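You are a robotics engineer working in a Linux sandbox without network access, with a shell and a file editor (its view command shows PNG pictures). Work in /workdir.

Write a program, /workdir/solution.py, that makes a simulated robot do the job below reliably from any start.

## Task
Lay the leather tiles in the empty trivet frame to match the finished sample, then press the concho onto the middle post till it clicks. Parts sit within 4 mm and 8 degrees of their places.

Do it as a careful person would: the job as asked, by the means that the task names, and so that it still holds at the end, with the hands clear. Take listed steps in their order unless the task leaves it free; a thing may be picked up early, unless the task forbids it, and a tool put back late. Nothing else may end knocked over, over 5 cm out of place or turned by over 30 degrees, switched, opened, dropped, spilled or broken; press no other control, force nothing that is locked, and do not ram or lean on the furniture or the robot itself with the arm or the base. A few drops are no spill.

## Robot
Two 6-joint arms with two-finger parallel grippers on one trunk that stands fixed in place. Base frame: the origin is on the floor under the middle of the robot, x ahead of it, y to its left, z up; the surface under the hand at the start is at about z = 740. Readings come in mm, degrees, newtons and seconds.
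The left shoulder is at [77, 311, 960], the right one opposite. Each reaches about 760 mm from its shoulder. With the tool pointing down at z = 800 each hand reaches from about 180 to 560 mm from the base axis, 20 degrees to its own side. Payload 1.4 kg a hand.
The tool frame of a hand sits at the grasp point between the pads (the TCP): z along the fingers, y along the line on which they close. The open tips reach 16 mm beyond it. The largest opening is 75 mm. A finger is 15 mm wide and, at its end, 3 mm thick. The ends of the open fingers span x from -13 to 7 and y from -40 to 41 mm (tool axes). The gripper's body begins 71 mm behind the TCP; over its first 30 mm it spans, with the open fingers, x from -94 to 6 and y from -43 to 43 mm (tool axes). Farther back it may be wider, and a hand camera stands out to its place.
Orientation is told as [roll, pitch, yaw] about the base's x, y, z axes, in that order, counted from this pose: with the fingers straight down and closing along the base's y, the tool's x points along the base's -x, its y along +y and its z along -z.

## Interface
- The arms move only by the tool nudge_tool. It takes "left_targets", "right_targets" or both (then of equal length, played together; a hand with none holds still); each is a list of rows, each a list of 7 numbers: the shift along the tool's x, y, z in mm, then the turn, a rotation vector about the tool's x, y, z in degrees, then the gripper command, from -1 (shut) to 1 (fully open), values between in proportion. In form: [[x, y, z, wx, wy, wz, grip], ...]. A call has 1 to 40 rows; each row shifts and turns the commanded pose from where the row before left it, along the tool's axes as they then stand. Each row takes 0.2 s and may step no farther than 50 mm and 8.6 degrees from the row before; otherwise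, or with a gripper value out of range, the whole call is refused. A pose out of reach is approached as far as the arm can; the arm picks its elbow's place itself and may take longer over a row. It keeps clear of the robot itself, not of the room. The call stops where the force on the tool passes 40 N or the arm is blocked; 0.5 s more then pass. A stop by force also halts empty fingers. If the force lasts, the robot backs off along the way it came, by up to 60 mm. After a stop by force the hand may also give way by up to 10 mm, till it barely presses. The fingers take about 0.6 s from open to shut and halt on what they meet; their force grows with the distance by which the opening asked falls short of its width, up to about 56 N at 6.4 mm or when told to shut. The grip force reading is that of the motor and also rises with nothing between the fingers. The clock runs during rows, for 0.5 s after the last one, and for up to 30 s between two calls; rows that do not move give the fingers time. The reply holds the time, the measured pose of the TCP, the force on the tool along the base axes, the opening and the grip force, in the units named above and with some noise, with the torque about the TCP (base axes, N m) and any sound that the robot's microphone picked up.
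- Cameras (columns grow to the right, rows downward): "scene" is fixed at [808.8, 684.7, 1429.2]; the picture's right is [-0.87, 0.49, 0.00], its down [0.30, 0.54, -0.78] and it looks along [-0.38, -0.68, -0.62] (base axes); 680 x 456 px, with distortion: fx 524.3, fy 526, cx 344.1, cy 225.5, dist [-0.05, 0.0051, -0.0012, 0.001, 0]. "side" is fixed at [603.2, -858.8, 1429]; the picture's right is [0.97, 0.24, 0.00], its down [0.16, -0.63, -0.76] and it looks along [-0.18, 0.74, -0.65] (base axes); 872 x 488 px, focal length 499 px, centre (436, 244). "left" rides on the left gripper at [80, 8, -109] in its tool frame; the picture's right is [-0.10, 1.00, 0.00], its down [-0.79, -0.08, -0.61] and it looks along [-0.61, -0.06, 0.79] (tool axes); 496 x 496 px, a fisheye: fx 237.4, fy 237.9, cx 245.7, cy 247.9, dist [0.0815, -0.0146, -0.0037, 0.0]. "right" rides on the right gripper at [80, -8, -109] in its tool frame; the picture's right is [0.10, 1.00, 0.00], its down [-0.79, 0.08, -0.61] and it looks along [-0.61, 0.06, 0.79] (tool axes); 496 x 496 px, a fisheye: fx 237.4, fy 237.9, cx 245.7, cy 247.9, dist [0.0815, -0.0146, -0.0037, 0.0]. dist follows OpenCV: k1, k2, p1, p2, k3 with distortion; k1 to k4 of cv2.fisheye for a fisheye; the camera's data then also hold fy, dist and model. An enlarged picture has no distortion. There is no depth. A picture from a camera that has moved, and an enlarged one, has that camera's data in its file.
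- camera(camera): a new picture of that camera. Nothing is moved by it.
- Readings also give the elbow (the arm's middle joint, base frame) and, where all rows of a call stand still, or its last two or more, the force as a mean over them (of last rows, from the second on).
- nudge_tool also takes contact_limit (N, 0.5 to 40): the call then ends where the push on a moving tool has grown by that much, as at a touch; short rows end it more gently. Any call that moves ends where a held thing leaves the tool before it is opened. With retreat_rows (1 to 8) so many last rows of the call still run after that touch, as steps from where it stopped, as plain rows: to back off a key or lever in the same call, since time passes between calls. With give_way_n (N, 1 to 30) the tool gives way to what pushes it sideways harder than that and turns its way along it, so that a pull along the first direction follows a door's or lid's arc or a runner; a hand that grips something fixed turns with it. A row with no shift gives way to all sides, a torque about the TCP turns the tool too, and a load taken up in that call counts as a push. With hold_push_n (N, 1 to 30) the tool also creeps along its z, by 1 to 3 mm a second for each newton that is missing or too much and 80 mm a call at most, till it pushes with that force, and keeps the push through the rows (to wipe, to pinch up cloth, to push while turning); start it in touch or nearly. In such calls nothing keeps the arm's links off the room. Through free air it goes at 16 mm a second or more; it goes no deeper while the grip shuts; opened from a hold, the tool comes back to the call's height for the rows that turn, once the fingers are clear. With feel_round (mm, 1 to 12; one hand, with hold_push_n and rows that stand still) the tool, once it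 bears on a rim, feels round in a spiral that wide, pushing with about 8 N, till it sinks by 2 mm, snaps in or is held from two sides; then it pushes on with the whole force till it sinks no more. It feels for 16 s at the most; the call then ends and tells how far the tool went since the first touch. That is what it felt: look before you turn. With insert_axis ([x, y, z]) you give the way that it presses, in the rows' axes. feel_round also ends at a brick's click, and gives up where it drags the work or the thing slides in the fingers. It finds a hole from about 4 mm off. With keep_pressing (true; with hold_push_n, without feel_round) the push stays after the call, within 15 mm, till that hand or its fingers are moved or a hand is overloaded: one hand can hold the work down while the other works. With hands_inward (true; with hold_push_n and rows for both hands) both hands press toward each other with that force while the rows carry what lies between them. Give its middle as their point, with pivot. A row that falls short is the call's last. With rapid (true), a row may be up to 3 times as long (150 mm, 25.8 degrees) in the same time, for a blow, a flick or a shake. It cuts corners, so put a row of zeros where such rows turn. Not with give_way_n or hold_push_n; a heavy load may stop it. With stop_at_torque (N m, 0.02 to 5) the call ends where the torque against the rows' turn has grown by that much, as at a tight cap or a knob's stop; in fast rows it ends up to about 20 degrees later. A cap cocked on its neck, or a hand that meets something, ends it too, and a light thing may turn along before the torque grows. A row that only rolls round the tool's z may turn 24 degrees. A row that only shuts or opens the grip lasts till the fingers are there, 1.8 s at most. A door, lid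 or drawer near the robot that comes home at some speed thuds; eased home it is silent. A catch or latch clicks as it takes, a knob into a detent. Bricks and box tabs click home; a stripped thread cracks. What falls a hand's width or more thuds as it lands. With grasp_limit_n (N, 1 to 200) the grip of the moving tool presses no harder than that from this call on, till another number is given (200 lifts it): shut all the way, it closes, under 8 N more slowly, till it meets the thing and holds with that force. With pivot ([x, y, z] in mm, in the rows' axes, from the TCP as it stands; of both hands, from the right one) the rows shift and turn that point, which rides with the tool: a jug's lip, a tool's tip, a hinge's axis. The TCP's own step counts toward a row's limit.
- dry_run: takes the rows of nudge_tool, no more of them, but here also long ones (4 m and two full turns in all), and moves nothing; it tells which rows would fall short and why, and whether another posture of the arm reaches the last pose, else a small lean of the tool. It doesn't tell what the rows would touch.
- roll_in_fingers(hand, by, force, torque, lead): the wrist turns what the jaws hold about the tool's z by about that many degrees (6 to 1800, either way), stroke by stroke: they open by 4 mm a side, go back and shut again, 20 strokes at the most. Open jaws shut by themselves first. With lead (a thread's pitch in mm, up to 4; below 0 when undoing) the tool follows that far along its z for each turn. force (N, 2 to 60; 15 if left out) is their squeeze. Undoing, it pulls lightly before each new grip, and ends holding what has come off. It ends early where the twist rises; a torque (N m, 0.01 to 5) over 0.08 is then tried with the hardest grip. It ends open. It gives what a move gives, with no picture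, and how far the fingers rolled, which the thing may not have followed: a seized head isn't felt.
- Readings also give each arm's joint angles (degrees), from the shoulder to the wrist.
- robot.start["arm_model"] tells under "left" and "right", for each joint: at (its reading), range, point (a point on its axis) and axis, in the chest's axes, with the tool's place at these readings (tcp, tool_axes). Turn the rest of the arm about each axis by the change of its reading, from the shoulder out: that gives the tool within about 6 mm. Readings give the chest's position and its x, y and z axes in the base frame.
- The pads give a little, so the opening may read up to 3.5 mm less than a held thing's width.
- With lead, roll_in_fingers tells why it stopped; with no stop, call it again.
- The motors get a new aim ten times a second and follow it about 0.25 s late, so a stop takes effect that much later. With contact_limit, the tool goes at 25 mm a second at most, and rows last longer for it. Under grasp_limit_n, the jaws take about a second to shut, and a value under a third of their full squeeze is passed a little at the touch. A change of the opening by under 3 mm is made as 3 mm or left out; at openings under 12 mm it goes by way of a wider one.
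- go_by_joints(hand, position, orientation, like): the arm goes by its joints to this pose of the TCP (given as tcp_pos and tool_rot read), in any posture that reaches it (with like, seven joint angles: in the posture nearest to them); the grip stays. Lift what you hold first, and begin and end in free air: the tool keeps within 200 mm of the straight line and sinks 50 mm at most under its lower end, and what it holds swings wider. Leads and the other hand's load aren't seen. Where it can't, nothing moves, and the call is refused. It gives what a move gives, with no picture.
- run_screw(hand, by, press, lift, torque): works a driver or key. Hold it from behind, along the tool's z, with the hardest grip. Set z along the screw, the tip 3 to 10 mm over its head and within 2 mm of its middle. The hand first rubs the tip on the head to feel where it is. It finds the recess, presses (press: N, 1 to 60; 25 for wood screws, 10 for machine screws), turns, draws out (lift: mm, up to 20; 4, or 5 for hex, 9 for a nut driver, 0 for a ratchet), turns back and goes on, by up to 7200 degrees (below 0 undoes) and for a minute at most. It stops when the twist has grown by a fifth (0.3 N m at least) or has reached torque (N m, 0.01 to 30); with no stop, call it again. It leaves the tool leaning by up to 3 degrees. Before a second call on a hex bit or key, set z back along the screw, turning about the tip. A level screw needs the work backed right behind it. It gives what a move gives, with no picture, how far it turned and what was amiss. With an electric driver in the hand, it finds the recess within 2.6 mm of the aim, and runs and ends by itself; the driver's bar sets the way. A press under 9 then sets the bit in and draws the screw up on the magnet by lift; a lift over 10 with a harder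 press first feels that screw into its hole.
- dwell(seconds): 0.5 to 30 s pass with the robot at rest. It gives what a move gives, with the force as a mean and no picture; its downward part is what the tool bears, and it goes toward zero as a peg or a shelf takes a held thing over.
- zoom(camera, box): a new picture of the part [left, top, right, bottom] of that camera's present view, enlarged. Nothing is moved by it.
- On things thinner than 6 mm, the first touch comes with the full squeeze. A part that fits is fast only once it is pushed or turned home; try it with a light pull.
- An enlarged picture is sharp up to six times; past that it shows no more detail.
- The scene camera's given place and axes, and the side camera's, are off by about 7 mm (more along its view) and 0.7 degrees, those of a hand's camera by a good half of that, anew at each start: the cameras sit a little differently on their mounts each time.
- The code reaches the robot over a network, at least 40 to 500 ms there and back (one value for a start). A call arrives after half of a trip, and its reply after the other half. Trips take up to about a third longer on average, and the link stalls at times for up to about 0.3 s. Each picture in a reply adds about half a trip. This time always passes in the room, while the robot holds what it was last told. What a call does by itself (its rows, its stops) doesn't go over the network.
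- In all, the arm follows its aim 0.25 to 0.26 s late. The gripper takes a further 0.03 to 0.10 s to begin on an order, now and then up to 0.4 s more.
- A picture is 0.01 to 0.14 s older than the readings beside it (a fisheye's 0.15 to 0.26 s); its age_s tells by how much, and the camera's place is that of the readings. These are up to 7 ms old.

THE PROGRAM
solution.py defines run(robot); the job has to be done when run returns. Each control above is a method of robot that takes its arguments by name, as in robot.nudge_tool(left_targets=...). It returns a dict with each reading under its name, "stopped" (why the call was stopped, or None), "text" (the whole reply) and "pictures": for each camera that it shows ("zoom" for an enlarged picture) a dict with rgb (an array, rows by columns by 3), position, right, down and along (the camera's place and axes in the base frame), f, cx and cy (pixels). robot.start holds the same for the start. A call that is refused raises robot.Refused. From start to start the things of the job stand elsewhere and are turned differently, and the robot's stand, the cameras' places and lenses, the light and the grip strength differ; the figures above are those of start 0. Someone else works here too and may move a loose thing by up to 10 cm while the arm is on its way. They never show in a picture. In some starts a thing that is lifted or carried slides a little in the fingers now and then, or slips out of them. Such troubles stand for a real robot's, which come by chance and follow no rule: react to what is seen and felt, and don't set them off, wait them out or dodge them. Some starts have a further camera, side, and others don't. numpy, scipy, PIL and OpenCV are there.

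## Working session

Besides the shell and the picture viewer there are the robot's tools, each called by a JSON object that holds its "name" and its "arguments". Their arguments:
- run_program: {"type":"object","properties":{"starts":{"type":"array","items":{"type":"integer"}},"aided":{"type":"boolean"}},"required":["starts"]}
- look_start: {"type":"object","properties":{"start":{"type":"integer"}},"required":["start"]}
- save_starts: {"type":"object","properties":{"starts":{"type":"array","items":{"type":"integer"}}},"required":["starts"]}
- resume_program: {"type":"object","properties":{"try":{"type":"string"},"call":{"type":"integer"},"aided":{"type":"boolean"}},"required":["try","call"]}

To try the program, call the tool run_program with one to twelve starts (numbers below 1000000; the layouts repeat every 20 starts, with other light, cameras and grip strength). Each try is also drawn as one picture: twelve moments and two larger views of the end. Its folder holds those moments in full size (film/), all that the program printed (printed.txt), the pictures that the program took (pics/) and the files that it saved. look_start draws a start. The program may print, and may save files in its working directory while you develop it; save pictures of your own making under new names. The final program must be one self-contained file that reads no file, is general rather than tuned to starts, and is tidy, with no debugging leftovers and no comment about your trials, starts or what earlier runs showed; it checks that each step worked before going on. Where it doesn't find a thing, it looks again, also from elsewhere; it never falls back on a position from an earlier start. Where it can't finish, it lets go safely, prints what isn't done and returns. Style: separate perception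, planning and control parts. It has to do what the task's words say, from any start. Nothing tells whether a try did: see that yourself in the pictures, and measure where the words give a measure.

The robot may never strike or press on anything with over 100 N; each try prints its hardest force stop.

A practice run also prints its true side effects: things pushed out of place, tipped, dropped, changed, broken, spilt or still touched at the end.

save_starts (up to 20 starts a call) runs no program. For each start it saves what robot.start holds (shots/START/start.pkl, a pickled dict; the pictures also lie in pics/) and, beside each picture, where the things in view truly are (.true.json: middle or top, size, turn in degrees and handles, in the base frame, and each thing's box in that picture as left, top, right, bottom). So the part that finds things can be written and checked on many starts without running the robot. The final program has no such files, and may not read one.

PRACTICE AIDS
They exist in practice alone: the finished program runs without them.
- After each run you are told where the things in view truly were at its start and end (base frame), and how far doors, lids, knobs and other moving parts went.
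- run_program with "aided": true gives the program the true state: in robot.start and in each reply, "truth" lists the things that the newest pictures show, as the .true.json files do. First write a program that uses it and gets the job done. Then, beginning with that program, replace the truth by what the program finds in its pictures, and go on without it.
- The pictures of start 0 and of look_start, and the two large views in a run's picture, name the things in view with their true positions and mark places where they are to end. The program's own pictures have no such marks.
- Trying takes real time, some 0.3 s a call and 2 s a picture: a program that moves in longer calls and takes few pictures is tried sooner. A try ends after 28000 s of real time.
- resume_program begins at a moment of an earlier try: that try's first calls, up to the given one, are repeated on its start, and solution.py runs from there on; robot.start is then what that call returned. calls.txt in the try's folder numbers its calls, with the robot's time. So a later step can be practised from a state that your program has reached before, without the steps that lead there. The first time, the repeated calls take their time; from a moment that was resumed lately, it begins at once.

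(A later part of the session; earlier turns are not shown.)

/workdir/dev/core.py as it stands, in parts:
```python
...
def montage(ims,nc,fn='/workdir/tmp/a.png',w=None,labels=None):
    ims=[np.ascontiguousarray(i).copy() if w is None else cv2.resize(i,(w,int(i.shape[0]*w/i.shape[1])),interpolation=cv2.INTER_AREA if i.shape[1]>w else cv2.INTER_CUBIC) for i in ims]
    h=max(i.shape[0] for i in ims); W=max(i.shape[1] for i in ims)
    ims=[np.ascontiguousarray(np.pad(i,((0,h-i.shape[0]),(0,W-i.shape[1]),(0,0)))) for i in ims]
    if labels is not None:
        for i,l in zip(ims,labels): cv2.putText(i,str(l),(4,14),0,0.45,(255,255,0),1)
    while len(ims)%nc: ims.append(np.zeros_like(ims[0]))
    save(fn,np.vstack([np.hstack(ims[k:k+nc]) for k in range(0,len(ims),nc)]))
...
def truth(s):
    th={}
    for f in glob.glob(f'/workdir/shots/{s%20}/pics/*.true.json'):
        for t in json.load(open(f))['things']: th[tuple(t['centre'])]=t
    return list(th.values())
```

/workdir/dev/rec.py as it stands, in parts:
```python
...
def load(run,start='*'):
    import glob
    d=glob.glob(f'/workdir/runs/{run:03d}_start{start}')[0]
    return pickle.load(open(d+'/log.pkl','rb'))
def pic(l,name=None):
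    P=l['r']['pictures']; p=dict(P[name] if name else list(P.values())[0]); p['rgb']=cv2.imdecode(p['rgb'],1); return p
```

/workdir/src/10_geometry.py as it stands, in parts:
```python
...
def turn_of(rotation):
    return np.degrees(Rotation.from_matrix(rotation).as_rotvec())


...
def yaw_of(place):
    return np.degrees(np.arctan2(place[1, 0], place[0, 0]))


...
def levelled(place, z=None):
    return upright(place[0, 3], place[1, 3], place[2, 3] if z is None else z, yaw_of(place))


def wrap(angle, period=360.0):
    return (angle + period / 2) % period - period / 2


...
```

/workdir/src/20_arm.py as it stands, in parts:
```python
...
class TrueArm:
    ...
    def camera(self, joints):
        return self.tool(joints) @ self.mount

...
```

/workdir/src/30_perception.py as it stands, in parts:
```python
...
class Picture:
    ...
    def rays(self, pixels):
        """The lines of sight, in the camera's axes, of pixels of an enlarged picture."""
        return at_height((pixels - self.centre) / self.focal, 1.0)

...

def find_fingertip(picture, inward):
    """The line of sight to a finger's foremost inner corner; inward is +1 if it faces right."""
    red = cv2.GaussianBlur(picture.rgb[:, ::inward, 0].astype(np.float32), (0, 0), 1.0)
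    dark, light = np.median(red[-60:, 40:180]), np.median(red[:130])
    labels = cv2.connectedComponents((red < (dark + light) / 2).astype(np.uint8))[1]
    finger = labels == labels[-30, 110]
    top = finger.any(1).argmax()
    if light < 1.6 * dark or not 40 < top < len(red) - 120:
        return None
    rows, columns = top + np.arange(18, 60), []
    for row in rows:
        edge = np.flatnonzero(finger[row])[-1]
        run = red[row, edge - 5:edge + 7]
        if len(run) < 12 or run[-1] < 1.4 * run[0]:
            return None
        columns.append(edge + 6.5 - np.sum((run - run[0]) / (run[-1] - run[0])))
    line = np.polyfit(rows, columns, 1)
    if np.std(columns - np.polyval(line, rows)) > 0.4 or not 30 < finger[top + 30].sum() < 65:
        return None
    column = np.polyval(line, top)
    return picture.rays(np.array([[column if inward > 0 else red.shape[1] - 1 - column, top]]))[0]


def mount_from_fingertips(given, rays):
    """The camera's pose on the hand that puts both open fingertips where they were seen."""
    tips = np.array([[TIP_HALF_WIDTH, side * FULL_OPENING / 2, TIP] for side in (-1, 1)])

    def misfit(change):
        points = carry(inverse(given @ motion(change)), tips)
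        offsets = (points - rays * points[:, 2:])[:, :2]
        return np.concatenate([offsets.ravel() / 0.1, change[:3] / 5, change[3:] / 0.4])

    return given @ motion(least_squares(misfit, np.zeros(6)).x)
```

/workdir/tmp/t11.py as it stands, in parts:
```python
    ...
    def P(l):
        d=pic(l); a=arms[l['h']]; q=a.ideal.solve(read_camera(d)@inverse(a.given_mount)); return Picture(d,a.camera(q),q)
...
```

```bash
cd /workdir && cat dev/core.py dev/rec.py dev/exp2.py dev/exp3.py tmp/t11.py
```

```text
import glob,sys,pickle,time,json
for _f in sorted(glob.glob('/workdir/src/*.py')):
    exec(compile(open(_f).read(),_f,'exec'))
np.set_printoptions(suppress=True,precision=2,linewidth=200)
def campose(p):
    U,_,V=np.linalg.svd(np.array([p['right'],p['down'],p['along']]).T); return pose(U@V,p['position'])
def save(fn,rgb): cv2.imwrite(fn,np.ascontiguousarray(rgb[...,::-1]))
def montage(ims,nc,fn='/workdir/tmp/a.png',w=None,labels=None):
    ims=[np.ascontiguousarray(i).copy() if w is None else cv2.resize(i,(w,int(i.shape[0]*w/i.shape[1])),interpolation=cv2.INTER_AREA if i.shape[1]>w else cv2.INTER_CUBIC) for i in ims]
    h=max(i.shape[0] for i in ims); W=max(i.shape[1] for i in ims)
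    ims=[np.ascontiguousarray(np.pad(i,((0,h-i.shape[0]),(0,W-i.shape[1]),(0,0)))) for i in ims]
    if labels is not None:
        for i,l in zip(ims,labels): cv2.putText(i,str(l),(4,14),0,0.45,(255,255,0),1)
    while len(ims)%nc: ims.append(np.zeros_like(ims[0]))
    save(fn,np.vstack([np.hstack(ims[k:k+nc]) for k in range(0,len(ims),nc)]))
def draw(pic,st=None,tiles=()):
    im=pic.rgb.copy()
    if st is not None and len(st):
        for p,t in zip(pic.pixels(st.rays),st.thread): cv2.circle(im,tuple(np.rint(p).astype(int)),1,(0,255,0) if t>0 else (0,0,255),-1)
    for t in tiles:
        P=pic.pixels(carry(inverse(pic.pose)@t.pose,at_height(t.shape.outline)))
        cv2.polylines(im,[np.rint(P*16).astype(np.int32)],True,(255,0,255),1,cv2.LINE_AA,4)
    return im
def truth(s):
    th={}
    for f in glob.glob(f'/workdir/shots/{s%20}/pics/*.true.json'):
        for t in json.load(open(f))['things']: th[tuple(t['centre'])]=t
    return list(th.values())
import pickle, numpy as np, cv2, time
class Rec:
    """Logs every call of the robot (dev only)."""
    def __init__(s,robot,pics=True):
        s._r=robot; s.start=robot.start; s.Refused=robot.Refused; s.log=[dict(name='start',kw={},r=s._slim(robot.start),tag='')]; s.tag=''; s.extra={}; s.truth=robot.start.get('truth')
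    def _slim(s,r):
        r=dict(r)
        if r.get('pictures'):
            r['pictures']={k:{**p,'rgb':cv2.imencode('.png',np.asarray(p['rgb']),[cv2.IMWRITE_PNG_COMPRESSION,1])[1]} for k,p in r['pictures'].items()}
        return r
    def __getattr__(s,name):
        f=getattr(s._r,name)
        def call(**kw):
            r=f(**kw); s.log.append(dict(name=name,kw=kw,r=s._slim(r),tag=s.tag,**s.extra))
            if r.get('truth'): s.truth=r['truth']
            return r
        return call
    def note(s,**kw): s.log[-1].update(kw)
    def done(s): pickle.dump(s.log,open('log.pkl','wb'))
def load(run,start='*'):
    import glob
    d=glob.glob(f'/workdir/runs/{run:03d}_start{start}')[0]
    return pickle.load(open(d+'/log.pkl','rb'))
def pic(l,name=None):
    P=l['r']['pictures']; p=dict(P[name] if name else list(P.values())[0]); p['rgb']=cv2.imdecode(p['rgb'],1); return p
import sys; sys.path.insert(0,'/workdir/dev')
from core import *
from rec import Rec
def lean(p,yaw,pitch=0): return pose(turn([0,0,yaw])@turn([0,-pitch,0])@FINGERS_DOWN,p)
def read_pose(r,h): return pose(Rotation.from_euler('xyz',r[h+'_tool_rot'],degrees=True).as_matrix()@FINGERS_DOWN,r[h+'_tcp_pos'])
class H:
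    def __init__(s,robot,h):
        s.robot=robot; s.h=h; s.arm=Arm(robot.start,h); s.r=robot.start; s.aim=read_pose(s.r,h); s.grip=1
        s.lens=Picture(s.r['pictures'][h],None); s.mount=inverse(s.aim)@campose(s.r['pictures'][h])
    def send(s,poses,still=1,**kw):
        rows=[]
        for T in poses: rows.append([*map(float,between(s.aim,T)),s.grip]); s.aim=T
        rows+=[[0,0,0,0,0,0,s.grip]]*still
        for i in range(0,len(rows),40): s.r=s.robot.nudge_tool(**{s.h+'_targets':rows[i:i+40]},**kw)
        s.robot.note(h=s.h,aim=s.aim)
        if s.r['stopped']: print('STOP',s.h,s.r['stopped'],s.aim[:3,3])
    def go(s,T,**kw):
        a,b=s.arm.solve(s.aim),s.arm.solve(T)
        if s.arm.slack(b)<3: print('unreach',T[:3,3]); return False
        n=1
        while True:
            P=[s.arm.forward(a+(b-a)*k/n) for k in range(n+1)]
            st=np.array([between(x,y) for x,y in zip(P,P[1:])])
            if np.linalg.norm(st[:,:3],axis=1).max()<42 and np.linalg.norm(st[:,3:],axis=1).max()<8: break
            n+=1
        s.send(P[1:-1]+[T],**kw); return True
    def zoom(s,box,**kw):
        r=s.robot.zoom(camera=s.h,box=[int(b) for b in box]); s.robot.note(h=s.h,aim=s.aim,reading={k:v for k,v in s.r.items() if k not in('pictures','truth','text')},**kw)
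    def zat(s,P,w,**kw):
        u,v=np.clip(s.lens.pixels(carry(inverse(read_pose(s.r,s.h)@s.mount),P)),w,496-w); s.zoom([u-w,v-w,u+w,v+w],**kw)
def run(robot):
    robot=Rec(robot)
    try: work(robot)
    finally: robot.done()
def work(robot):
    Hs={h:H(robot,h) for h in('left','right')}; SG=dict(left=1,right=-1)
    truth={}
    def upd():
        for t in robot.truth or []: truth[(t['name'],round(t['centre'][0]/20),round(t['centre'][1]/20))]=t
    upd()
    for h,x in Hs.items(): x.go(lean([230,500*SG[h],1000],0))
    for h,x in Hs.items():
        sg=SG[h]
        for p,pit in (([300,270*sg,930],0),([410,270*sg,930],0),([500,270*sg,940],5),([560,270*sg,950],22)):
            x.go(lean(p,0,pit)); robot.tag='wide'; robot.camera(camera=h); robot.note(h=h); upd()
            robot.tag='survey'
            for u in (40,175,310): x.zoom([u,70,u+150,220])
        x.go(lean([400,270*sg,900],0))
        mine=[t for t in truth.values() if t['centre'][1]*sg>-60 and np.hypot(t['centre'][0]-60,t['centre'][1]-300*sg)<560 and t['centre'][0]>260]
        for k,t in enumerate(mine[:7]):
            c=t['centre']; az=np.degrees(np.arctan2(c[1]-300*sg,c[0]-60)); r=np.hypot(c[0]-60,c[1]-300*sg)
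            for rel in ([0,70],[-70,30],[-30,100],[-100,0])[k%4]:
                for pit in (0,15,30):
                    T=lean([c[0],c[1],815],az+rel,pit)
                    if x.arm.slack(x.arm.solve(T))>6: break
                else: continue
                x.go(shift(z=45)@x.aim if x.aim[2,3]<850 else x.aim,still=0); x.go(shift(z=45)@T,still=0); x.go(T)
                robot.tag='tile'; x.zat(np.array([c[0],c[1],760.]),70,tile=t)
                if k<2:
                    robot.tag='tip'
                    for y in (-37.5,37.5): x.zat(carry(read_pose(x.r,h),[0,y,8]),41,y=y)
        c=mine[0]['centre']; az=np.degrees(np.arctan2(c[1]-300*sg,c[0]-60))
        if h=='right':
            c=sorted(mine,key=lambda t:abs(np.hypot(t['centre'][0]-60,t['centre'][1]-300*sg)-400))[0]['centre']; az=np.degrees(np.arctan2(c[1]-300*sg,c[0]-60))
            T=lean([c[0],c[1],800],az+20); x.go(shift(z=45)@x.aim,still=0); x.go(shift(z=60)@T,still=0); x.go(T); q=x.arm.solve(T)
            robot.tag='step'
            for k in [0,1,2,3,4,5,4,3,2,1,0,-1,0,1,2,3]:
                x.send([x.arm.forward(q+k*0.25*np.array([1,-1,1,1,1,1]))]); x.zat(np.array([c[0],c[1],760.]),70)
            x.go(shift(z=60)@T)
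        else: x.go(shift(z=60)@x.aim)
        x.go(lean([230,500*sg,1000],0))
    r=robot.dry_run(right_targets=[[0,0,10,0,0,0,1]]); print(r['text'], [k for k in r])
import sys; sys.path.insert(0,'/workdir/dev')
from exp2 import *
def run(robot):
    robot=Rec(robot)
    try: work(robot)
    finally: robot.done()
def work(robot):
    x=H(robot,'right'); T=lean([460,-300,850],0); x.go(shift(z=50)@T); x.go(T,still=3)
    def err(): return (read_pose(x.r,'right')-x.aim)[:3,3]
    def show(name,E): print(name,' '.join('(%.1f %.1f %.1f)'%tuple(e) for e in E))
    E=[]
    for k in range(8): x.send([],still=1); E.append(err())
    show('zero',E)
    E=[]
    for k in range(6): x.r=robot.dwell(seconds=1); E.append(err())
    show('dwell',E)
    for name,d,n,still in (('z.01',[0,0,-.01],1,0),('z.3',[0,0,-.3],1,0),('z1',[0,0,-1],1,0),('z1 slow',[0,0,-1],10,0),('z1 still',[0,0,-1],1,4),('x.3',[.3,0,0],1,0),('x.3 slow',[.3,0,0],6,0),('y.3',[0,.3,0],1,0),('y.3 slow',[0,.3,0],6,0),('z3',[0,0,-3],3,0)):
        E=[]
        for k in range(10):
            a=x.aim; x.send([shift(*(np.array(d)*(i+1)/n))@a for i in range(n)],still=still); E.append(err())
        show(name,E)
    print(x.r['text'])
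import sys; sys.path.insert(0,'/workdir/dev')
from core import *
from rec import *
for s in (1,2,3,5):
    L=load(7,s); st0=L[0]['r']; arms={h:TrueArm(st0,h) for h in('left','right')}
    def P(l):
        d=pic(l); a=arms[l['h']]; q=a.ideal.solve(read_camera(d)@inverse(a.given_mount)); return Picture(d,a.camera(q),q)
    for h,a in arms.items():
        R={}
        for y,inw in ((-37.5,1),(37.5,-1)):
            rr=[find_fingertip(P(l),inw) for l in L if l['tag']=='tip' and l['name']=='zoom' and l['h']==h and l['y']==y]
            ok=np.array([r for r in rr if r is not None]); R[y]=np.median(ok,0); print(len(ok),(np.ptp(ok,axis=0)*150)[:2],end=' ')
        a.set_tip_mount(mount_from_fingertips(a.given_mount,np.array([R[-37.5],R[37.5]]))); print(s,h,between(np.eye(4),a.tip_mount@inverse(a.given_mount))[3:],(a.tip_mount-a.given_mount)[:3,3])
    S=[]
    for l in L:
        if l['tag']=='survey' and l['name']=='zoom':
            p=P(l); S+=[Sighting(arms[l['h']],p.joints,inverse(p.pose)@t.pose) for t in find_tiles(find_stitches(p,upright(*p.pose[:2,3],760),400),p.pose,760) if t.quality>0.8]
    t0=time.time(); calibrate(list(arms.values()),S,None); t1=time.time()
    for a in arms.values(): print('  ',a.errors.round(1))
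    W=[x.arm.camera(x.joints)@x.seen for x in S]; print('  z',np.percentile([w[2,3] for w in W],[0,10,50,90,100]),'tilt',np.percentile([tilt_of(w) for w in W],[50,90,100]),t1-t0)
    none=Stitches(np.zeros((0,3)),np.zeros(0),np.zeros((0,3)))
    for l in [l for l in L if l['tag']=='wide' and l['name']=='camera'][1::4]:
        p=P(l); t0=time.time(); sc,F=spot_frame(p); f=fit_frame(p,F,none,[]); print('  frame',round(sc,2),F[:3,3],yaw_of(F).round(1),None if f is None else between(F,f[0]),round(time.time()-t0,2))
```

```bash
cd /workdir && cat > tmp/t12.py <<'E'
import sys; sys.path.insert(0,'/workdir/dev')
from core import *
from rec import *
ims=[]
for s in (1,2,3,5):
    L=load(7,s)
    T=[l for l in L if l['tag']=='tip' and l['name']=='zoom']
    print(len(T),[l['kw']['box'] for l in T[:2]],[l['kw']['box'] for l in T[-2:]])
    ims+=[pic(l)['rgb'] for l in T[:2]+T[-2:]]
montage(ims,4,w=330)
E
python tmp/t12.py
```

```text
16 [[143, 198, 225, 280], [267, 188, 349, 270]] [[140, 188, 222, 270], [263, 198, 345, 280]]
16 [[143, 198, 225, 280], [266, 188, 348, 270]] [[140, 187, 222, 269], [264, 197, 346, 279]]
16 [[143, 199, 225, 281], [266, 189, 348, 271]] [[141, 190, 223, 272], [264, 200, 346, 282]]
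16 [[143, 198, 225, 280], [266, 188, 348, 270]] [[142, 189, 224, 271], [264, 198, 346, 280]]
```

View /workdir/tmp/a.png

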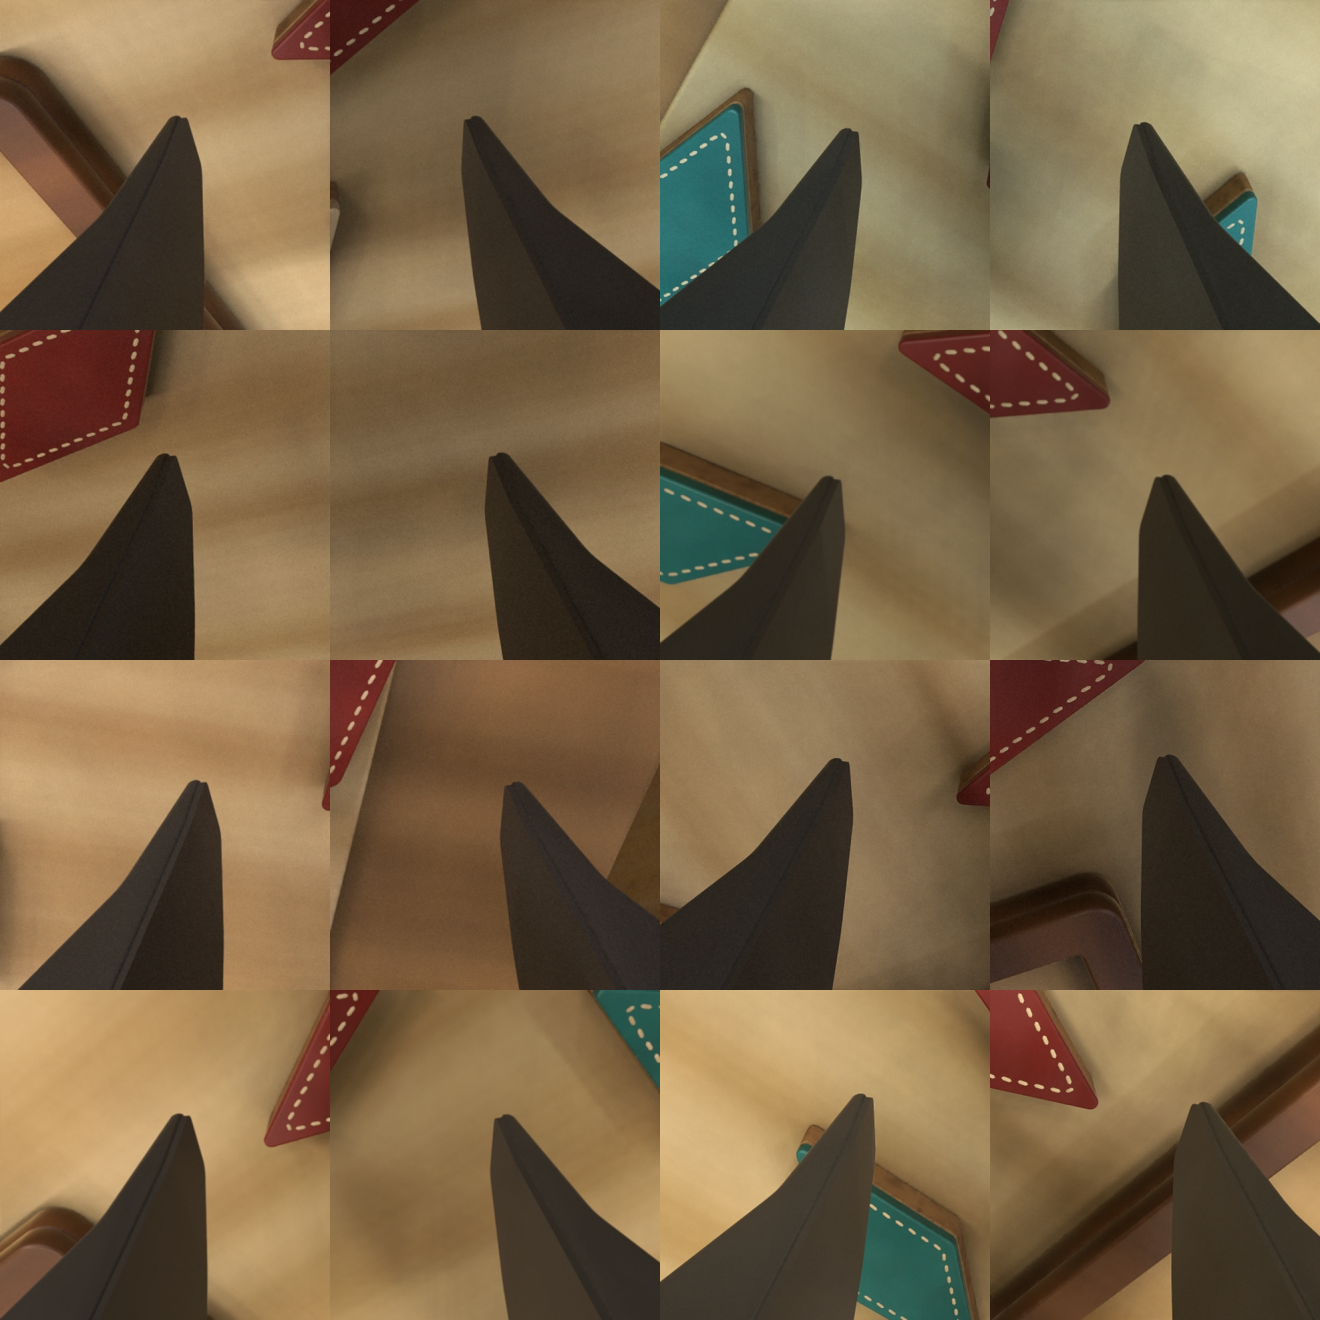

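```bash
cd /workdir && cat > tmp/t12.py <<'E'
import sys; sys.path.insert(0,'/workdir/dev')
from core import *
from rec import *
for s in (1,2,3,5):
    L=load(7,s)
    T=[l for l in L if l['tag']=='tip' and l['name']=='zoom']
    for l in T[::3]:
        inward=1 if l['y']<0 else -1
        rgb=pic(l)['rgb']
        red = cv2.GaussianBlur(rgb[:, ::inward, 0].astype(np.float32), (0, 0), 1.0)
        dark, light = np.median(red[-60:, 140:220]), np.median(red[:130])
        labels = cv2.connectedComponents((red < (dark + light) / 2).astype(np.uint8))[1]
        finger = labels == labels[-30, 180]
        top = finger.any(1).argmax()
        cols=[]
        for row in top+np.arange(18,60):
            edge = np.flatnonzero(finger[row])[-1]
            run = red[row, edge - 5:edge + 7]
            cols.append(edge + 6.5 - np.sum((run - run[0]) / (run[-1] - run[0])) if len(run)==12 else 0)
        rows=top+np.arange(18,60); line=np.polyfit(rows,cols,1)
        print(s,l['h'],l['y'],dark.round(),light.round(),top,finger[top+30].sum(),np.std(cols-np.polyval(line,rows)).round(2),line, run.round())
E
python tmp/t12.py
```

```text
1 left -37.5 49.0 187.0 80 73 0.93 [  1.1  -49.67] [105. 107. 110. 112. 115. 117. 120. 122. 124. 124. 125. 126.]
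1 left 37.5 56.0 145.0 174 50 0.1 [  0.05 284.79] [ 64.  64.  65.  65.  68.  80. 104. 127. 140. 145. 146. 145.]
1 left -37.5 29.0 166.0 158 62 138.22 [   13.38 -2292.89] [ 96.  97.  97.  97.  97.  97.  98.  99. 100. 101. 102. 103.]
1 right 37.5 50.0 152.0 141 66 18.78 [   4.17 -529.89] [ 53.  53.  52.  52.  60.  82. 109. 126. 131. 131. 132. 133.]
1 right -37.5 52.0 169.0 192 50 0.1 [  0.08 282.96] [ 68.  68.  68.  68.  71.  85. 110. 135. 146. 148. 149. 149.]
1 right 37.5 54.0 169.0 184 52 0.07 [  0.27 228.46] [ 63.  64.  64.  65.  74.  98. 127. 144. 148. 147. 146. 146.]
2 left -37.5 35.0 110.0 186 54 0.07 [  0.31 206.97] [ 44.  44.  43.  43.  49.  68. 102. 134. 150. 153. 152. 152.]
2 left 37.5 46.0 142.0 183 55 0.17 [  0.08 241.78] [ 50.  51.  51.  53.  63.  83. 103. 111. 112. 111. 111. 112.]
2 left -37.5 36.0 139.0 186 55 0.06 [  0.3 207.3] [ 46.  48.  48.  47.  52.  70. 102. 134. 151. 155. 154. 154.]
2 right 37.5 38.0 149.0 218 55 0.03 [  0.31 179.28] [ 47.  47.  47.  50.  60.  81. 109. 132. 145. 150. 151. 151.]
2 right -37.5 46.0 117.0 219 53 0.08 [  0.07 256.18] [ 50.  50.  50.  51.  55.  67.  89. 111. 124. 127. 127. 127.]
2 right 37.5 46.0 136.0 218 56 0.03 [  0.31 179.37] [ 51.  51.  51.  53.  61.  79. 104. 125. 137. 142. 143. 144.]
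3 left -37.5 55.0 182.0 181 53 0.05 [  0.28 258.99] [ 59.  59.  60.  61.  72. 101. 141. 172. 185. 188. 189. 189.]
3 left 37.5 41.0 164.0 6 20 0.0 [0. 0.] [95. 94. 93. 93. 93. 93.]
3 left -37.5 45.0 144.0 115 99 4.77 [  0.53 134.21] [ 76.  80.  83.  87.  90.  93.  97. 102. 105. 107. 110. 112.]
3 right 37.5 36.0 112.0 49 48 1.76 [  1.45 -67.45] [67. 69. 70. 71. 72. 74. 77. 79. 81. 82. 83. 85.]
3 right -37.5 43.0 122.0 147 118 4.91 [  1.76 -17.44] [79. 79. 79. 80. 82. 83. 84. 84. 85. 86. 86. 87.]
3 right 37.5 39.0 110.0 142 57 0.1 [  0.29 200.89] [ 46.  47.  47.  47.  50.  62.  81.  95.  99. 100. 101. 101.]
5 left -37.5 51.0 189.0 186 54 0.02 [  0.29 231.59] [ 56.  56.  56.  58.  67.  93. 135. 173. 195. 202. 202. 202.]
5 left 37.5 61.0 164.0 187 54 0.04 [  0.08 232.71] [ 70.  71.  71.  72.  76.  91. 118. 145. 160. 165. 165. 165.]
5 left -37.5 45.0 183.0 186 53 0.02 [  0.29 231.63] [ 52.  53.  53.  55.  65.  90. 130. 166. 186. 193. 194. 194.]
5 right 37.5 62.0 124.0 0 70 0.83 [  0.49 134.63] [ 85.  87.  89.  91.  92.  93.  94.  96.  98.  99. 100. 103.]
5 right -37.5 69.0 193.0 156 53 0.05 [  0.05 312.76] [ 79.  80.  80.  81.  90. 114. 148. 173. 181. 182. 182. 183.]
5 right 37.5 60.0 164.0 50 39 1.41 [  1.67 -94.52] [106. 107. 108. 109. 110. 111. 113. 115. 116. 117. 118. 119.]
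```

```bash
cd /workdir && python - <<'E'
import re
s=open('src/30_perception.py').read()
a=s.index('def find_fingertip'); b=s.index('def mount_from_fingertips')
s=s[:a]+'''def find_fingertip(pictures, inward):
    """The line of sight to a finger's foremost inner corner; inward is +1 if it faces right.

    The pictures show the same dark finger before different grounds.
    """
    red = np.max([picture.rgb[:, ::inward, 0] for picture in pictures], axis=0)
    red = cv2.GaussianBlur(red.astype(np.float32), (0, 0), 1.0)
    dark, light = np.median(red[-60:, 140:220]), np.median(red[:130])
    labels = cv2.connectedComponents((red < 0.6 * dark + 0.4 * light).astype(np.uint8))[1]
    finger = labels == labels[-30, 180]
    top = finger.any(1).argmax()
    if light < 1.6 * dark or not 40 < top < len(red) - 120:
        return None
    rows, columns = top + np.arange(18, 60), []
    for row in rows:
        edge = np.flatnonzero(finger[row])[-1]
        run = red[row, edge - 5:edge + 7]
        if len(run) < 12 or run[-1] < 1.4 * run[0]:
            return None
        columns.append(edge + 6.5 - np.sum((run - run[0]) / (run[-1] - run[0])))
    line = np.polyfit(rows, columns, 1)
    if np.std(columns - np.polyval(line, rows)) > 0.4 or not 40 < finger[top + 30].sum() < 62:
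        return None
    column = np.polyval(line, top)
    corner = [column if inward > 0 else red.shape[1] - 1 - column, top]
    return pictures[0].rays(np.array([corner]))[0]


'''+s[b:]
open('src/30_perception.py','w').write(s)
t=open('tmp/t11.py').read()
t=t.replace("""            rr=[find_fingertip(P(l),inw) for l in L if l['tag']=='tip' and l['name']=='zoom' and l['h']==h and l['y']==y]
""","""            pp=[P(l) for l in L if l['tag']=='tip' and l['name']=='zoom' and l['h']==h and l['y']==y]
            rr=[find_fingertip(list(c),inw) for c in itertools.combinations(pp,2)]
""")
open('tmp/t11.py','w').write(t)
E
python tmp/t11.py
```

```text
6 [0.03 0.11] 6 [0.03 0.  ] 1 left [-0.22 -0.01  0.36] [ 3.21  1.1  -6.5 ]
6 [0.06 0.  ] 6 [0.02 0.  ] 1 right [-0.04  0.02  0.04] [ 5.49 -0.17 -7.18]
   [  0.    0.    4.7  -0.    0.3   0.    0.    0.4  -0.   -3.3  -2.2 -12.6  -0.   -0.9   0.3]
   [ 0.   0.  -0.1 -0.  -0.1  0.   0.  -0.1 -0.   0.8  0.7 -0.9  0.  -0.1 -0. ]
  z [754.36 759.29 760.18 781.22 790.84] tilt [ 0.57 14.25 14.38] 0.05144476890563965
  frame 0.35 [393.04  63.06 769.  ] -12.0 [ 7.63 -1.2  -1.65  0.01  0.57  0.55] 0.58
  frame 0.34 [414.08  34.12 769.  ] -3.0 [ 4.78 -8.22  6.74 -0.29  4.51  3.59] 0.57
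6 [0.01 0.  ] 6 [0.02 0.11] 2 left [-0.12  0.01  0.2 ] [-1.24 -0.2   3.  ]
6 [0.02 0.11] 6 [0.01 0.  ] 2 right [ 0.06  0.06 -0.07] [ 0.82 -0.08  6.22]
   [ 0.   0.   0.8 -0.   0.1  0.   0.   0.1 -0.   0.4 -0.7 -4.1  0.  -0.3  0.1]
   [ 0.   0.   2.6  0.   0.3  0.   0.   0.2 -0.  -2.  -0.5 -6.4  0.  -0.7 -0.1]
  z [759.16 759.41 760.05 786.13 798.47] tilt [ 0.43 14.23 14.61] 0.03495073318481445
  frame 0.33 [415.78 -35.93 769.  ] -3.0 [ 2.43 -7.98 -3.68  0.    0.2   1.56] 0.59
  frame 0.31 [415.65 -65.48 769.  ] 6.0 [ 1.83  9.68 -9.15  0.08 -5.43 -1.46] 0.59
6 [0.03 0.  ] 6 [0.01 0.11] 3 left [-0.01  0.01  0.15] [ 1.74 -3.85 -1.13]
6 [0.01 0.11] 6 [0.04 0.11] 3 right [-0.05 -0.05  0.12] [-3.72 -0.54 -0.13]
   [ 0.   0.  -0.5 -0.   0.1  0.   0.   0.1  0.   2.  -0.3  0.6  0.  -0.3 -0. ]
   [ 0.   0.  -1.6 -0.   0.   0.   0.   0.1  0.   3.5  1.6  0.1  0.1 -0.1  0. ]
  z [759.26 759.52 760.08 760.77 792.91] tilt [ 0.22  0.52 14.46] 0.03909945487976074
  frame 0.35 [363.67   5.56 769.  ] 0.0 [ 0.74  1.52 -2.1   0.43 -0.07 -0.67] 0.59
  frame 0.35 [358.4  -21.14 769.  ] 3.0 [ 0.3  -2.01 -0.6  -0.17  0.1  -2.46] 0.61
6 [0.01 0.  ] 6 [0.04 0.  ] 5 left [-0.02  0.02  0.09] [ 0.75 -1.67  1.18]
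6 [0.02 0.  ] 3 [0.01 0.  ] 5 right [ 0.37 -0.04 -0.44] [-4.21 -5.    2.73]
   [ 0.   0.  -0.8 -0.   0.   0.  -0.   0.   0.   2.2 -0.8 -0.4  0.1 -0.3  0. ]
   [ 0.   0.   1.2  0.   0.1  0.   0.   0.1 -0.   0.6  0.4  1.9 -0.  -0.5  0. ]
  z [759.26 759.59 760.04 760.79 798.2 ] tilt [ 0.3   0.65 14.29] 0.032086849212646484
  frame 0.17 [457.94 -86.63 769.  ] 0.0 [ 6.77 -9.26 -3.19  0.65  0.15 -0.47] 0.56
  frame 0.28 [ 469.69 -110.91  769.  ] 6.0 None 0.6
```

```bash
cd /workdir && cat >> tmp/t11.py <<'E'

    TR=truth(s)
    if s in(1,2):
      for x in S:
        w=x.arm.camera(x.joints)@x.seen
        if w[2,3]>770: continue
        t=min(TR,key=lambda t:np.hypot(*(np.array(t['centre'][:2])-w[:2,3])))
        print('   ','L' if x.arm is arms['left'] else 'R',x.joints.round(0),w[:3,3].round(1),(w[:2,3]-t['centre'][:2]).round(1),turn_of(w[:3,:3]@levelled(w)[:3,:3].T)[:2].round(1),round(wrap(yaw_of(w)-t['turn'] if 'turn' in t else yaw_of(w)-t['yaw'],45),1))
E
python tmp/t11.py 2>&1 | head -70; python -c "
import json;print(json.load(open('/workdir/shots/1/pics/000_scene.true.json'))['things'][0])"
```

```text
6 [0.03 0.11] 6 [0.03 0.  ] 1 left [-0.22 -0.01  0.36] [ 3.21  1.1  -6.5 ]
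6 [0.06 0.  ] 6 [0.02 0.  ] 1 right [-0.04  0.02  0.04] [ 5.49 -0.17 -7.18]
   [  0.    0.    4.7  -0.    0.3   0.    0.    0.4  -0.   -3.3  -2.2 -12.6  -0.   -0.9   0.3]
   [ 0.   0.  -0.1 -0.  -0.1  0.   0.  -0.1 -0.   0.8  0.7 -0.9  0.  -0.1 -0. ]
  z [754.36 759.29 760.18 781.22 790.84] tilt [ 0.57 14.25 14.38] 0.04934287071228027
  frame 0.35 [393.04  63.06 769.  ] -12.0 [ 7.63 -1.2  -1.65  0.01  0.57  0.55] 0.59
  frame 0.34 [414.08  34.12 769.  ] -3.0 [ 4.78 -8.22  6.74 -0.29  4.51  3.59] 0.55
    L [  6.   4. 112.  64.  90.   6.] [273.2 241.6 760.9] [ 8.2 11.6] [-0.1  0.4] -11.3
    L [  6.   4. 112.  64.  90.   6.] [356.6 225.2 760.5] [ 6.6 -4.8] [-0.1  0.7] -11.7
    L [  6.   4. 112.  64.  90.   6.] [339.6 381.3 760.4] [36.6  1.3] [-0.3  0.6] -10.9
    L [  6.   4. 112.  64.  90.   6.] [457.3 410.8 760. ] [ 44.3 -21.2] [-0.5  0.7] -11.5
    L [  6.   4. 112.  64.  90.   6.] [438.9 342.1 758.5] [ 32.9 -19.9] [-0.5  0.1] -11.1
    L [ 4. 28. 81. 71. 90.  4.] [359.4 245.8 760.2] [ 9.4 15.8] [-0.   0.1] -11.7
    L [ 4. 28. 81. 71. 90.  4.] [440.7 362.6 759.4] [34.7  0.6] [-0.3  0.2] -11.1
    L [ 4. 28. 81. 71. 90.  4.] [421.9 207.7 760. ] [3.9 4.7] [0.1 0.2] -10.8
    L [ 4. 28. 81. 71. 90.  4.] [342.4 402.  759.7] [39.4 22. ] [-0.2  0.5] -10.8
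    L [ 4. 28. 81. 71. 90.  4.] [460.5 431.7 759.1] [47.5 -0.3] [-0.1  0.3] -11.3
    L [ 4. 28. 81. 71. 90.  4.] [440.8 362.6 759.2] [34.8  0.6] [-0.1  0.1] -11.1
    L [ 4. 48. 45. 82. 90.  4.] [426.5 226.9 758.9] [ 8.5 23.9] [ 0.6 -0.2] -10.7
    L [ 4. 48. 45. 82. 90.  4.] [426.5 -93.9 754.4] [-54.5  17.1] [ 0.6 -0.1] -10.8
    L [ 4. 48. 45. 82. 90.  4.] [533.7 263.1 759.4] [16.7  2.1] [ 0.8 -0.1] -11.3
    L [ 4. 48. 45. 82. 90.  4.] [629.5 303.5 759.7] [ 26.5 -15.5] [0.7 0. ] -10.8
    L [ 4. 48. 45. 82. 90.  4.] [464.7 451.  761.5] [51.7 19. ] [ 0.7 -0. ] -11.3
    L [ 4. 48. 45. 82. 90.  4.] [445.  381.8 761. ] [39.  19.8] [ 0.4 -0. ] -11.0
    L [ 4. 44. 51. 63. 91.  4.] [565.9   2.9 763.7] [ 84.9 113.9] [  1.2 -14.2] -21.5
    L [ 4. 44. 51. 63. 91.  4.] [566.8  58.1 765.2] [ 85.8 169.1] [  1.2 -14.1] -21.5
    L [ 4. 44. 51. 63. 91.  4.] [631.2 325.7 761.9] [28.2  6.7] [ 3.9 -0.4] -10.3
    R [  6.   4. 112.  64.  90.   6.] [ 261.9 -257.7  760.2] [-3.1 -2.7] [0.1 0.1] 1.2
    R [  6.   4. 112.  64.  90.   6.] [ 337.4 -289.7  759.9] [-2.6 -1.7] [0.1 0.2] 0.5
    R [  6.   4. 112.  64.  90.   6.] [ 260.5 -142.7  760.4] [-4.5 -2.7] [-0.1  0.2] 0.8
    R [ 4. 28. 81. 71. 90.  5.] [ 337.2 -292.1  759.8] [-2.8 -4.1] [0.  0.1] 0.4
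    R [ 4. 28. 81. 71. 90.  5.] [ 436.2 -288.9  759.4] [-2.8 -2.9] [-0.1  0.1] 0.2
    R [ 4. 28. 81. 71. 90.  5.] [ 456.  -183.6  759.4] [-4.  -2.6] [0.1 0.1] 0.5
    R [ 4. 28. 81. 71. 90.  5.] [ 260.4 -145.   760.1] [-4.6 -5. ] [0.  0.1] 0.8
    R [ 4. 28. 81. 71. 90.  5.] [ 350.3 -169.5  760.2] [-3.7 -6.5] [-0.3  0.5] 0.8
    R [ 4. 47. 46. 81. 90.  4.] [ 437.3 -290.6  760. ] [-1.7 -4.6] [-0.4 -0.4] 0.3
    R [ 4. 47. 46. 81. 90.  4.] [ 457.  -185.4  760.1] [-3.  -4.4] [-0.  -0.2] 0.5
    R [ 4. 47. 46. 81. 90.  4.] [ 530.9 -341.4  760.3] [-1.1 -3.4] [ 0.2 -0.1] 0.5
    R [ 4. 47. 46. 81. 90.  4.] [ 457.  -185.4  760.3] [-3.  -4.4] [-0.3 -0.3] 0.5
    R [ 4. 47. 46. 81. 90.  4.] [ 476.7 -112.5  759.8] [-4.3 -1.5] [ 0.1 -0.3] 0.9
    R [ 4. 44. 51. 63. 91.  3.] [ 477.9 -114.   760.1] [-3.1 -3. ] [-0.3 -0.4] 0.9
6 [0.01 0.  ] 6 [0.02 0.11] 2 left [-0.12  0.01  0.2 ] [-1.24 -0.2   3.  ]
6 [0.02 0.11] 6 [0.01 0.  ] 2 right [ 0.06  0.06 -0.07] [ 0.82 -0.08  6.22]
   [ 0.   0.   0.8 -0.   0.1  0.   0.   0.1 -0.   0.4 -0.7 -4.1  0.  -0.3  0.1]
   [ 0.   0.   2.6  0.   0.3  0.   0.   0.2 -0.  -2.  -0.5 -6.4  0.  -0.7 -0.1]
  z [759.16 759.41 760.05 786.13 798.47] tilt [ 0.43 14.23 14.61] 0.035262107849121094
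  frame 0.33 [415.78 -35.93 769.  ] -3.0 [ 2.43 -7.98 -3.68  0.    0.2   1.56] 0.59
  frame 0.31 [415.65 -65.48 769.  ] 6.0 [ 1.83  9.68 -9.15  0.08 -5.43 -1.46] 0.58
    L [  6.   4. 112.  64.  90.   6.] [263.5 247.5 760.3] [-1.5  2.5] [0.2 0.3] -1.4
    L [  6.   4. 112.  64.  90.   6.] [336.7 171.7 760. ] [-3.3  0.7] [-0.   0.2] -1.2
    L [  6.   4. 112.  64.  90.   6.] [319.6 335.6 760.1] [2.6 2.6] [-0.3  0.3] -1.8
    L [ 5. 28. 81. 70. 90.  5.] [336.4 174.5 760. ] [-3.6  3.5] [0.1 0.1] -1.2
    L [ 5. 28. 81. 70. 90.  5.] [433.  114.1 759.6] [-5.   1.1] [0.1 0.1] -1.9
    L [ 5. 28. 81. 70. 90.  5.] [433.6 302.1 759.4] [-0.4  1.1] [-0.2 -0.1] -1.1
    L [ 5. 28. 81. 70. 90.  5.] [469.9 233.  759.8] [-1.1 -1. ] [0.1 0.2] -1.4
    L [ 4. 48. 46. 81. 90.  4.] [434.  115.6 759.9] [-4.   2.6] [ 0.1 -0.1] -1.9
    L [ 4. 48. 46. 81. 90.  4.] [547.5 340.  759.8] [ 1.5 -0. ] [-0.1 -0.2] -1.2
    L [ 4. 48. 46. 81. 90.  4.] [545.6 226.  760.3] [-1.4 -0. ] [-0.   0.2] -1.2
    L [ 4. 48. 46. 81. 90.  4.] [471.  234.4 759.9] [0.  0.4] [ 0.1 -0.1] -1.3
    L [ 4. 44. 52. 63. 91.  3.] [547.2 228.1 760.8] [0.2 2.1] [ 0.3 -0.4] -1.2
    R [  6.   4. 112.  64.  90.   6.] [ 409.2 -447.5  759.2] [24.2  2.5] [-0.5  0.2] 4.1
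    R [  6.   4. 112.  64.  90.   6.] [ 347.6 -443.1  760.6] [23.6 -4.1] [0.2 0.4] 4.9
    R [  6.   4. 112.  64.  90.   6.] [ 272.4 -247.   760.4] [ 7.4 -7. ] [-0.1  0.1] 4.6
    R [  6.   4. 112.  64.  90.   6.] [ 365.2 -343.   760.1] [15.2  0. ] [-0.1  0.3] 4.1
    R [ 4. 27. 82. 70. 90.  4.] [ 409.3 -455.5  759.8] [24.3 -5.5] [-0.3  0.3] 4.4
    R [ 4. 27. 82. 70. 90.  4.] [ 348.4 -451.8  759.8] [ 24.4 -12.8] [-0.1  0.3] 4.8
    R [ 4. 27. 82. 70. 90.  4.] [ 424.2 -251.6  759.5] [ 8.2 -3.6] [-0.4  0.5] 4.9
    R [ 4. 27. 82. 70. 90.  4.] [ 452.6 -337.1  759.3] [17.6 -1.1] [-0.1  0.2] 4.4
    R [ 4. 47. 48. 80. 90.  4.] [ 566.7 -445.2  759.9] [24.7 -1.2] [-0.6  0.2] 3.9
    R [ 4. 47. 48. 80. 90.  4.] [ 521.6 -295.   759.2] [12.6 -4. ] [-0.7  0.1] 4.5
{'name': 'leather diamond tile', 'centre': [350.0, 230.0, 754.0], 'size': [75.0, 33.0, 11.0], 'yaw': -87.0, 'tilt': 0, 'foot_top_z': [749.0, 760.0], 'box': [380, 248, 396, 277]}
```

```bash
cd /workdir && cat > tmp/t13.py <<'E'
import sys; sys.path.insert(0,'/workdir/dev')
from core import *
import pickle
st=pickle.load(open('shots/0/start.pkl','rb'))
print(st['arm_model']['left']['range'])
a=Arm(st,'left'); print(a.points,a.axes,a.tool,a.wrist)
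print(sorted(glob.glob('runs/006_start0/pics/*.png'))[:30])
ims=[cv2.imread(f)[...,::-1] for f in sorted(glob.glob('runs/006_start0/pics/*.png'))]
print(len(ims))
L=pickle.load(open('runs/006_start0/log.pkl','rb')) if glob.glob('runs/006_start0/log.pkl') else None
print(type(L), L[15].keys() if L else None)
E
python tmp/t13.py; ls runs/006_start0 runs/005_start0; cat dev/explib.py
```

```text
[[-148.0, 173.0], [-88.0, 118.0], [0.0, 0.0], [2.0, 175.0], [-88.0, 88.0], [2.0, 178.0], [-118.0, 118.0]]
[[  60.    300.1   919.2 ]
 [  79.94  300.08  960.1 ]
 [  79.97  300.11 1224.14]
 [ 324.98  300.13 1284.16]
 [ 364.48  300.14 1210.1 ]
 [ 324.98  300.13 1174.86]] [[ 0.  0. -1.]
 [-0.  1.  0.]
 [-0.  1. -0.]
 [-0.  1.  0.]
 [ 1.  0.  0.]
 [-0.  0.  1.]] [[  -1.      0.      0.    281.06]
 [   0.      1.     -0.    300.07]
 [  -0.     -0.     -1.   1043.79]
 [   0.      0.      0.      1.  ]] [ 324.98  300.1  1210.1 ]
['runs/006_start0/pics/000_left.png', 'runs/006_start0/pics/000_right.png', 'runs/006_start0/pics/000_scene.png', 'runs/006_start0/pics/000_side.png', 'runs/006_start0/pics/003_zoom.png', 'runs/006_start0/pics/004_zoom.png', 'runs/006_start0/pics/005_zoom.png', 'runs/006_start0/pics/006_zoom.png', 'runs/006_start0/pics/009_zoom.png', 'runs/006_start0/pics/010_zoom.png', 'runs/006_start0/pics/011_zoom.png', 'runs/006_start0/pics/017_zoom.png', 'runs/006_start0/pics/018_zoom.png', 'runs/006_start0/pics/021_zoom.png', 'runs/006_start0/pics/022_zoom.png', 'runs/006_start0/pics/026_zoom.png', 'runs/006_start0/pics/027_zoom.png', 'runs/006_start0/pics/030_zoom.png', 'runs/006_start0/pics/031_zoom.png', 'runs/006_start0/pics/039_zoom.png', 'runs/006_start0/pics/040_zoom.png', 'runs/006_start0/pics/042_zoom.png', 'runs/006_start0/pics/043_zoom.png', 'runs/006_start0/pics/046_zoom.png',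 'runs/006_start0/pics/047_zoom.png', 'runs/006_start0/pics/050_zoom.png', 'runs/006_start0/pics/053_zoom.png', 'runs/006_start0/pics/058_zoom.png', 'runs/006_start0/pics/059_zoom.png', 'runs/006_start0/pics/061_zoom.png']
31
<class 'list'> dict_keys(['kind', 'tag', 'cam', 'box', 'pic', 'truth', 'r'])
runs/005_start0:
calls.txt
film
film.png
log.pkl
pics
printed.txt
solution.py

runs/006_start0:
calls.txt
film
film.png
log.pkl
pics
printed.txt
solution.py
import sys; sys.path.insert(0,'/workdir/dev')
from cam import *
from kin import Kin,J
import pickle
def lean_pose(p,yaw,pitch=0,roll=0):
    return pose(rz(yaw)@Rot.from_euler('yx',[-pitch,roll],degrees=True).as_matrix()@DOWN,p)
class Exp:
    def __init__(s,robot):
        s.robot=robot; s.log=[]; s.H={h:Hand(robot,h) for h in('left','right')}
        s.K={h:Kin(robot.start,h) for h in s.H}
        s.M={h:inv(tcp(robot.start,h))@View(robot.start['pictures'][h]).T for h in s.H}
        s.V={h:View(p) for h,p in robot.start['pictures'].items()}
        s.last=robot.start
    def go(s,h,T,**kw):
        q,e=s.K[h].ik(T,np.array(s.last[h+'_joint angles'])[J])
        if e>0.1: print('UNREACHABLE',h,T[:3,3],e); return None
        r=s.H[h].go(T,**kw); s.last=r
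        s.log.append(dict(kind='go',h=h,cmd=T.copy(),r={k:v for k,v in r.items() if k not in('pictures','text')}))
        if r['stopped']: print('STOP',r['stopped'])
        return r
    def shot(s,cam,box=None,tag=''):
        r=s.robot.camera(camera=cam) if box is None else s.robot.zoom(camera=cam,box=[int(b) for b in box])
        p=list(r['pictures'].values())[0]
        s.log.append(dict(kind='pic',tag=tag,cam=cam,box=box,pic=p,truth=r.get('truth'),r={k:v for k,v in s.last.items() if k not in('pictures','truth','text')}))
    def zat(s,cam,P,w,tag=''):
        v=s.V[cam]; T=tcp(s.last,cam)@s.M[cam] if cam in s.H else v.T
        u,vv=v.proj(np.array(P,float),T); H,W=v.rgb.shape[:2]; hh=w*H/W
        u=np.clip(u,w,W-w); vv=np.clip(vv,hh,H-hh)
        s.shot(cam,[u-w,vv-hh,u+w,vv+hh],tag)
    def done(s): pickle.dump(s.log,open('log.pkl','wb'))
```

```bash
cd /workdir && cat > tmp/t13.py <<'E'
import sys; sys.path.insert(0,'/workdir/dev')
from core import *
ims=[];lab=[]
for run,idx in ((5,(44,49,50)),(6,range(15,24))):
    L=pickle.load(open(f'runs/{run:03d}_start0/log.pkl','rb'))
    for i in idx:
        if L[i]['kind']=='pic': ims.append(L[i]['pic']['rgb']); lab.append((run,i,L[i]['tag']))
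montage(ims,3,w=440,labels=lab)
E
python tmp/t13.py
```

```text
(no output)
```

View /workdir/tmp/a.png

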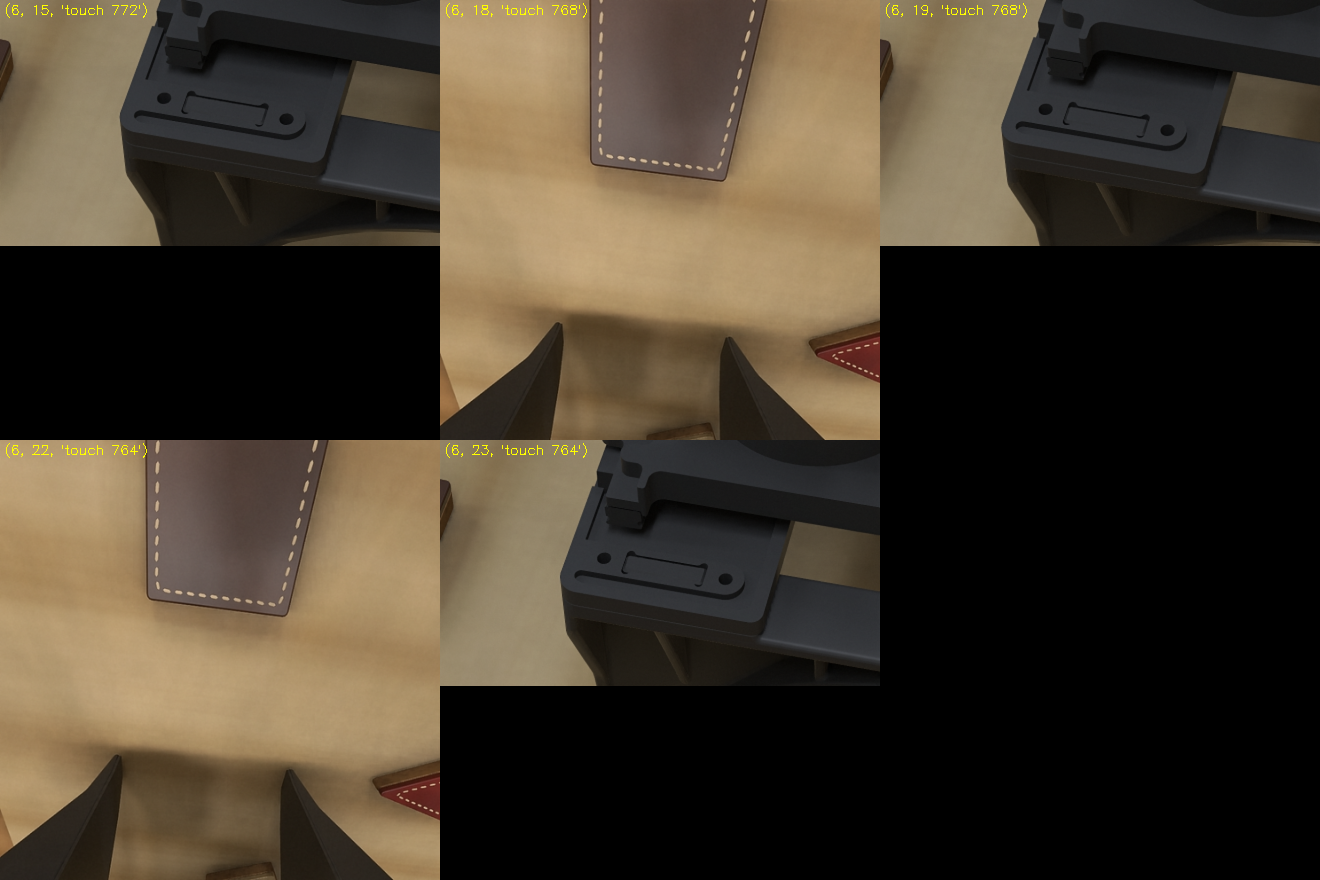

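```bash
cd /workdir && cat > tmp/t13.py <<'E'
import sys; sys.path.insert(0,'/workdir/dev')
from core import *
ims=[];lab=[]
for run,idx in ((5,(44,49,50)),(6,range(15,23))):
    L=[l for l in pickle.load(open(f'runs/{run:03d}_start0/log.pkl','rb')) if l['kind']=='pic']
    for i in idx:
        if i<len(L): ims.append(L[i]['pic']['rgb']); lab.append((run,i,L[i]['tag']))
ims.append(cv2.imread('start0/pics/000_scene.png')[...,::-1]); lab.append('')
montage(ims,4,w=380,labels=lab)
E
python tmp/t13.py
```

```text
(no output)
```

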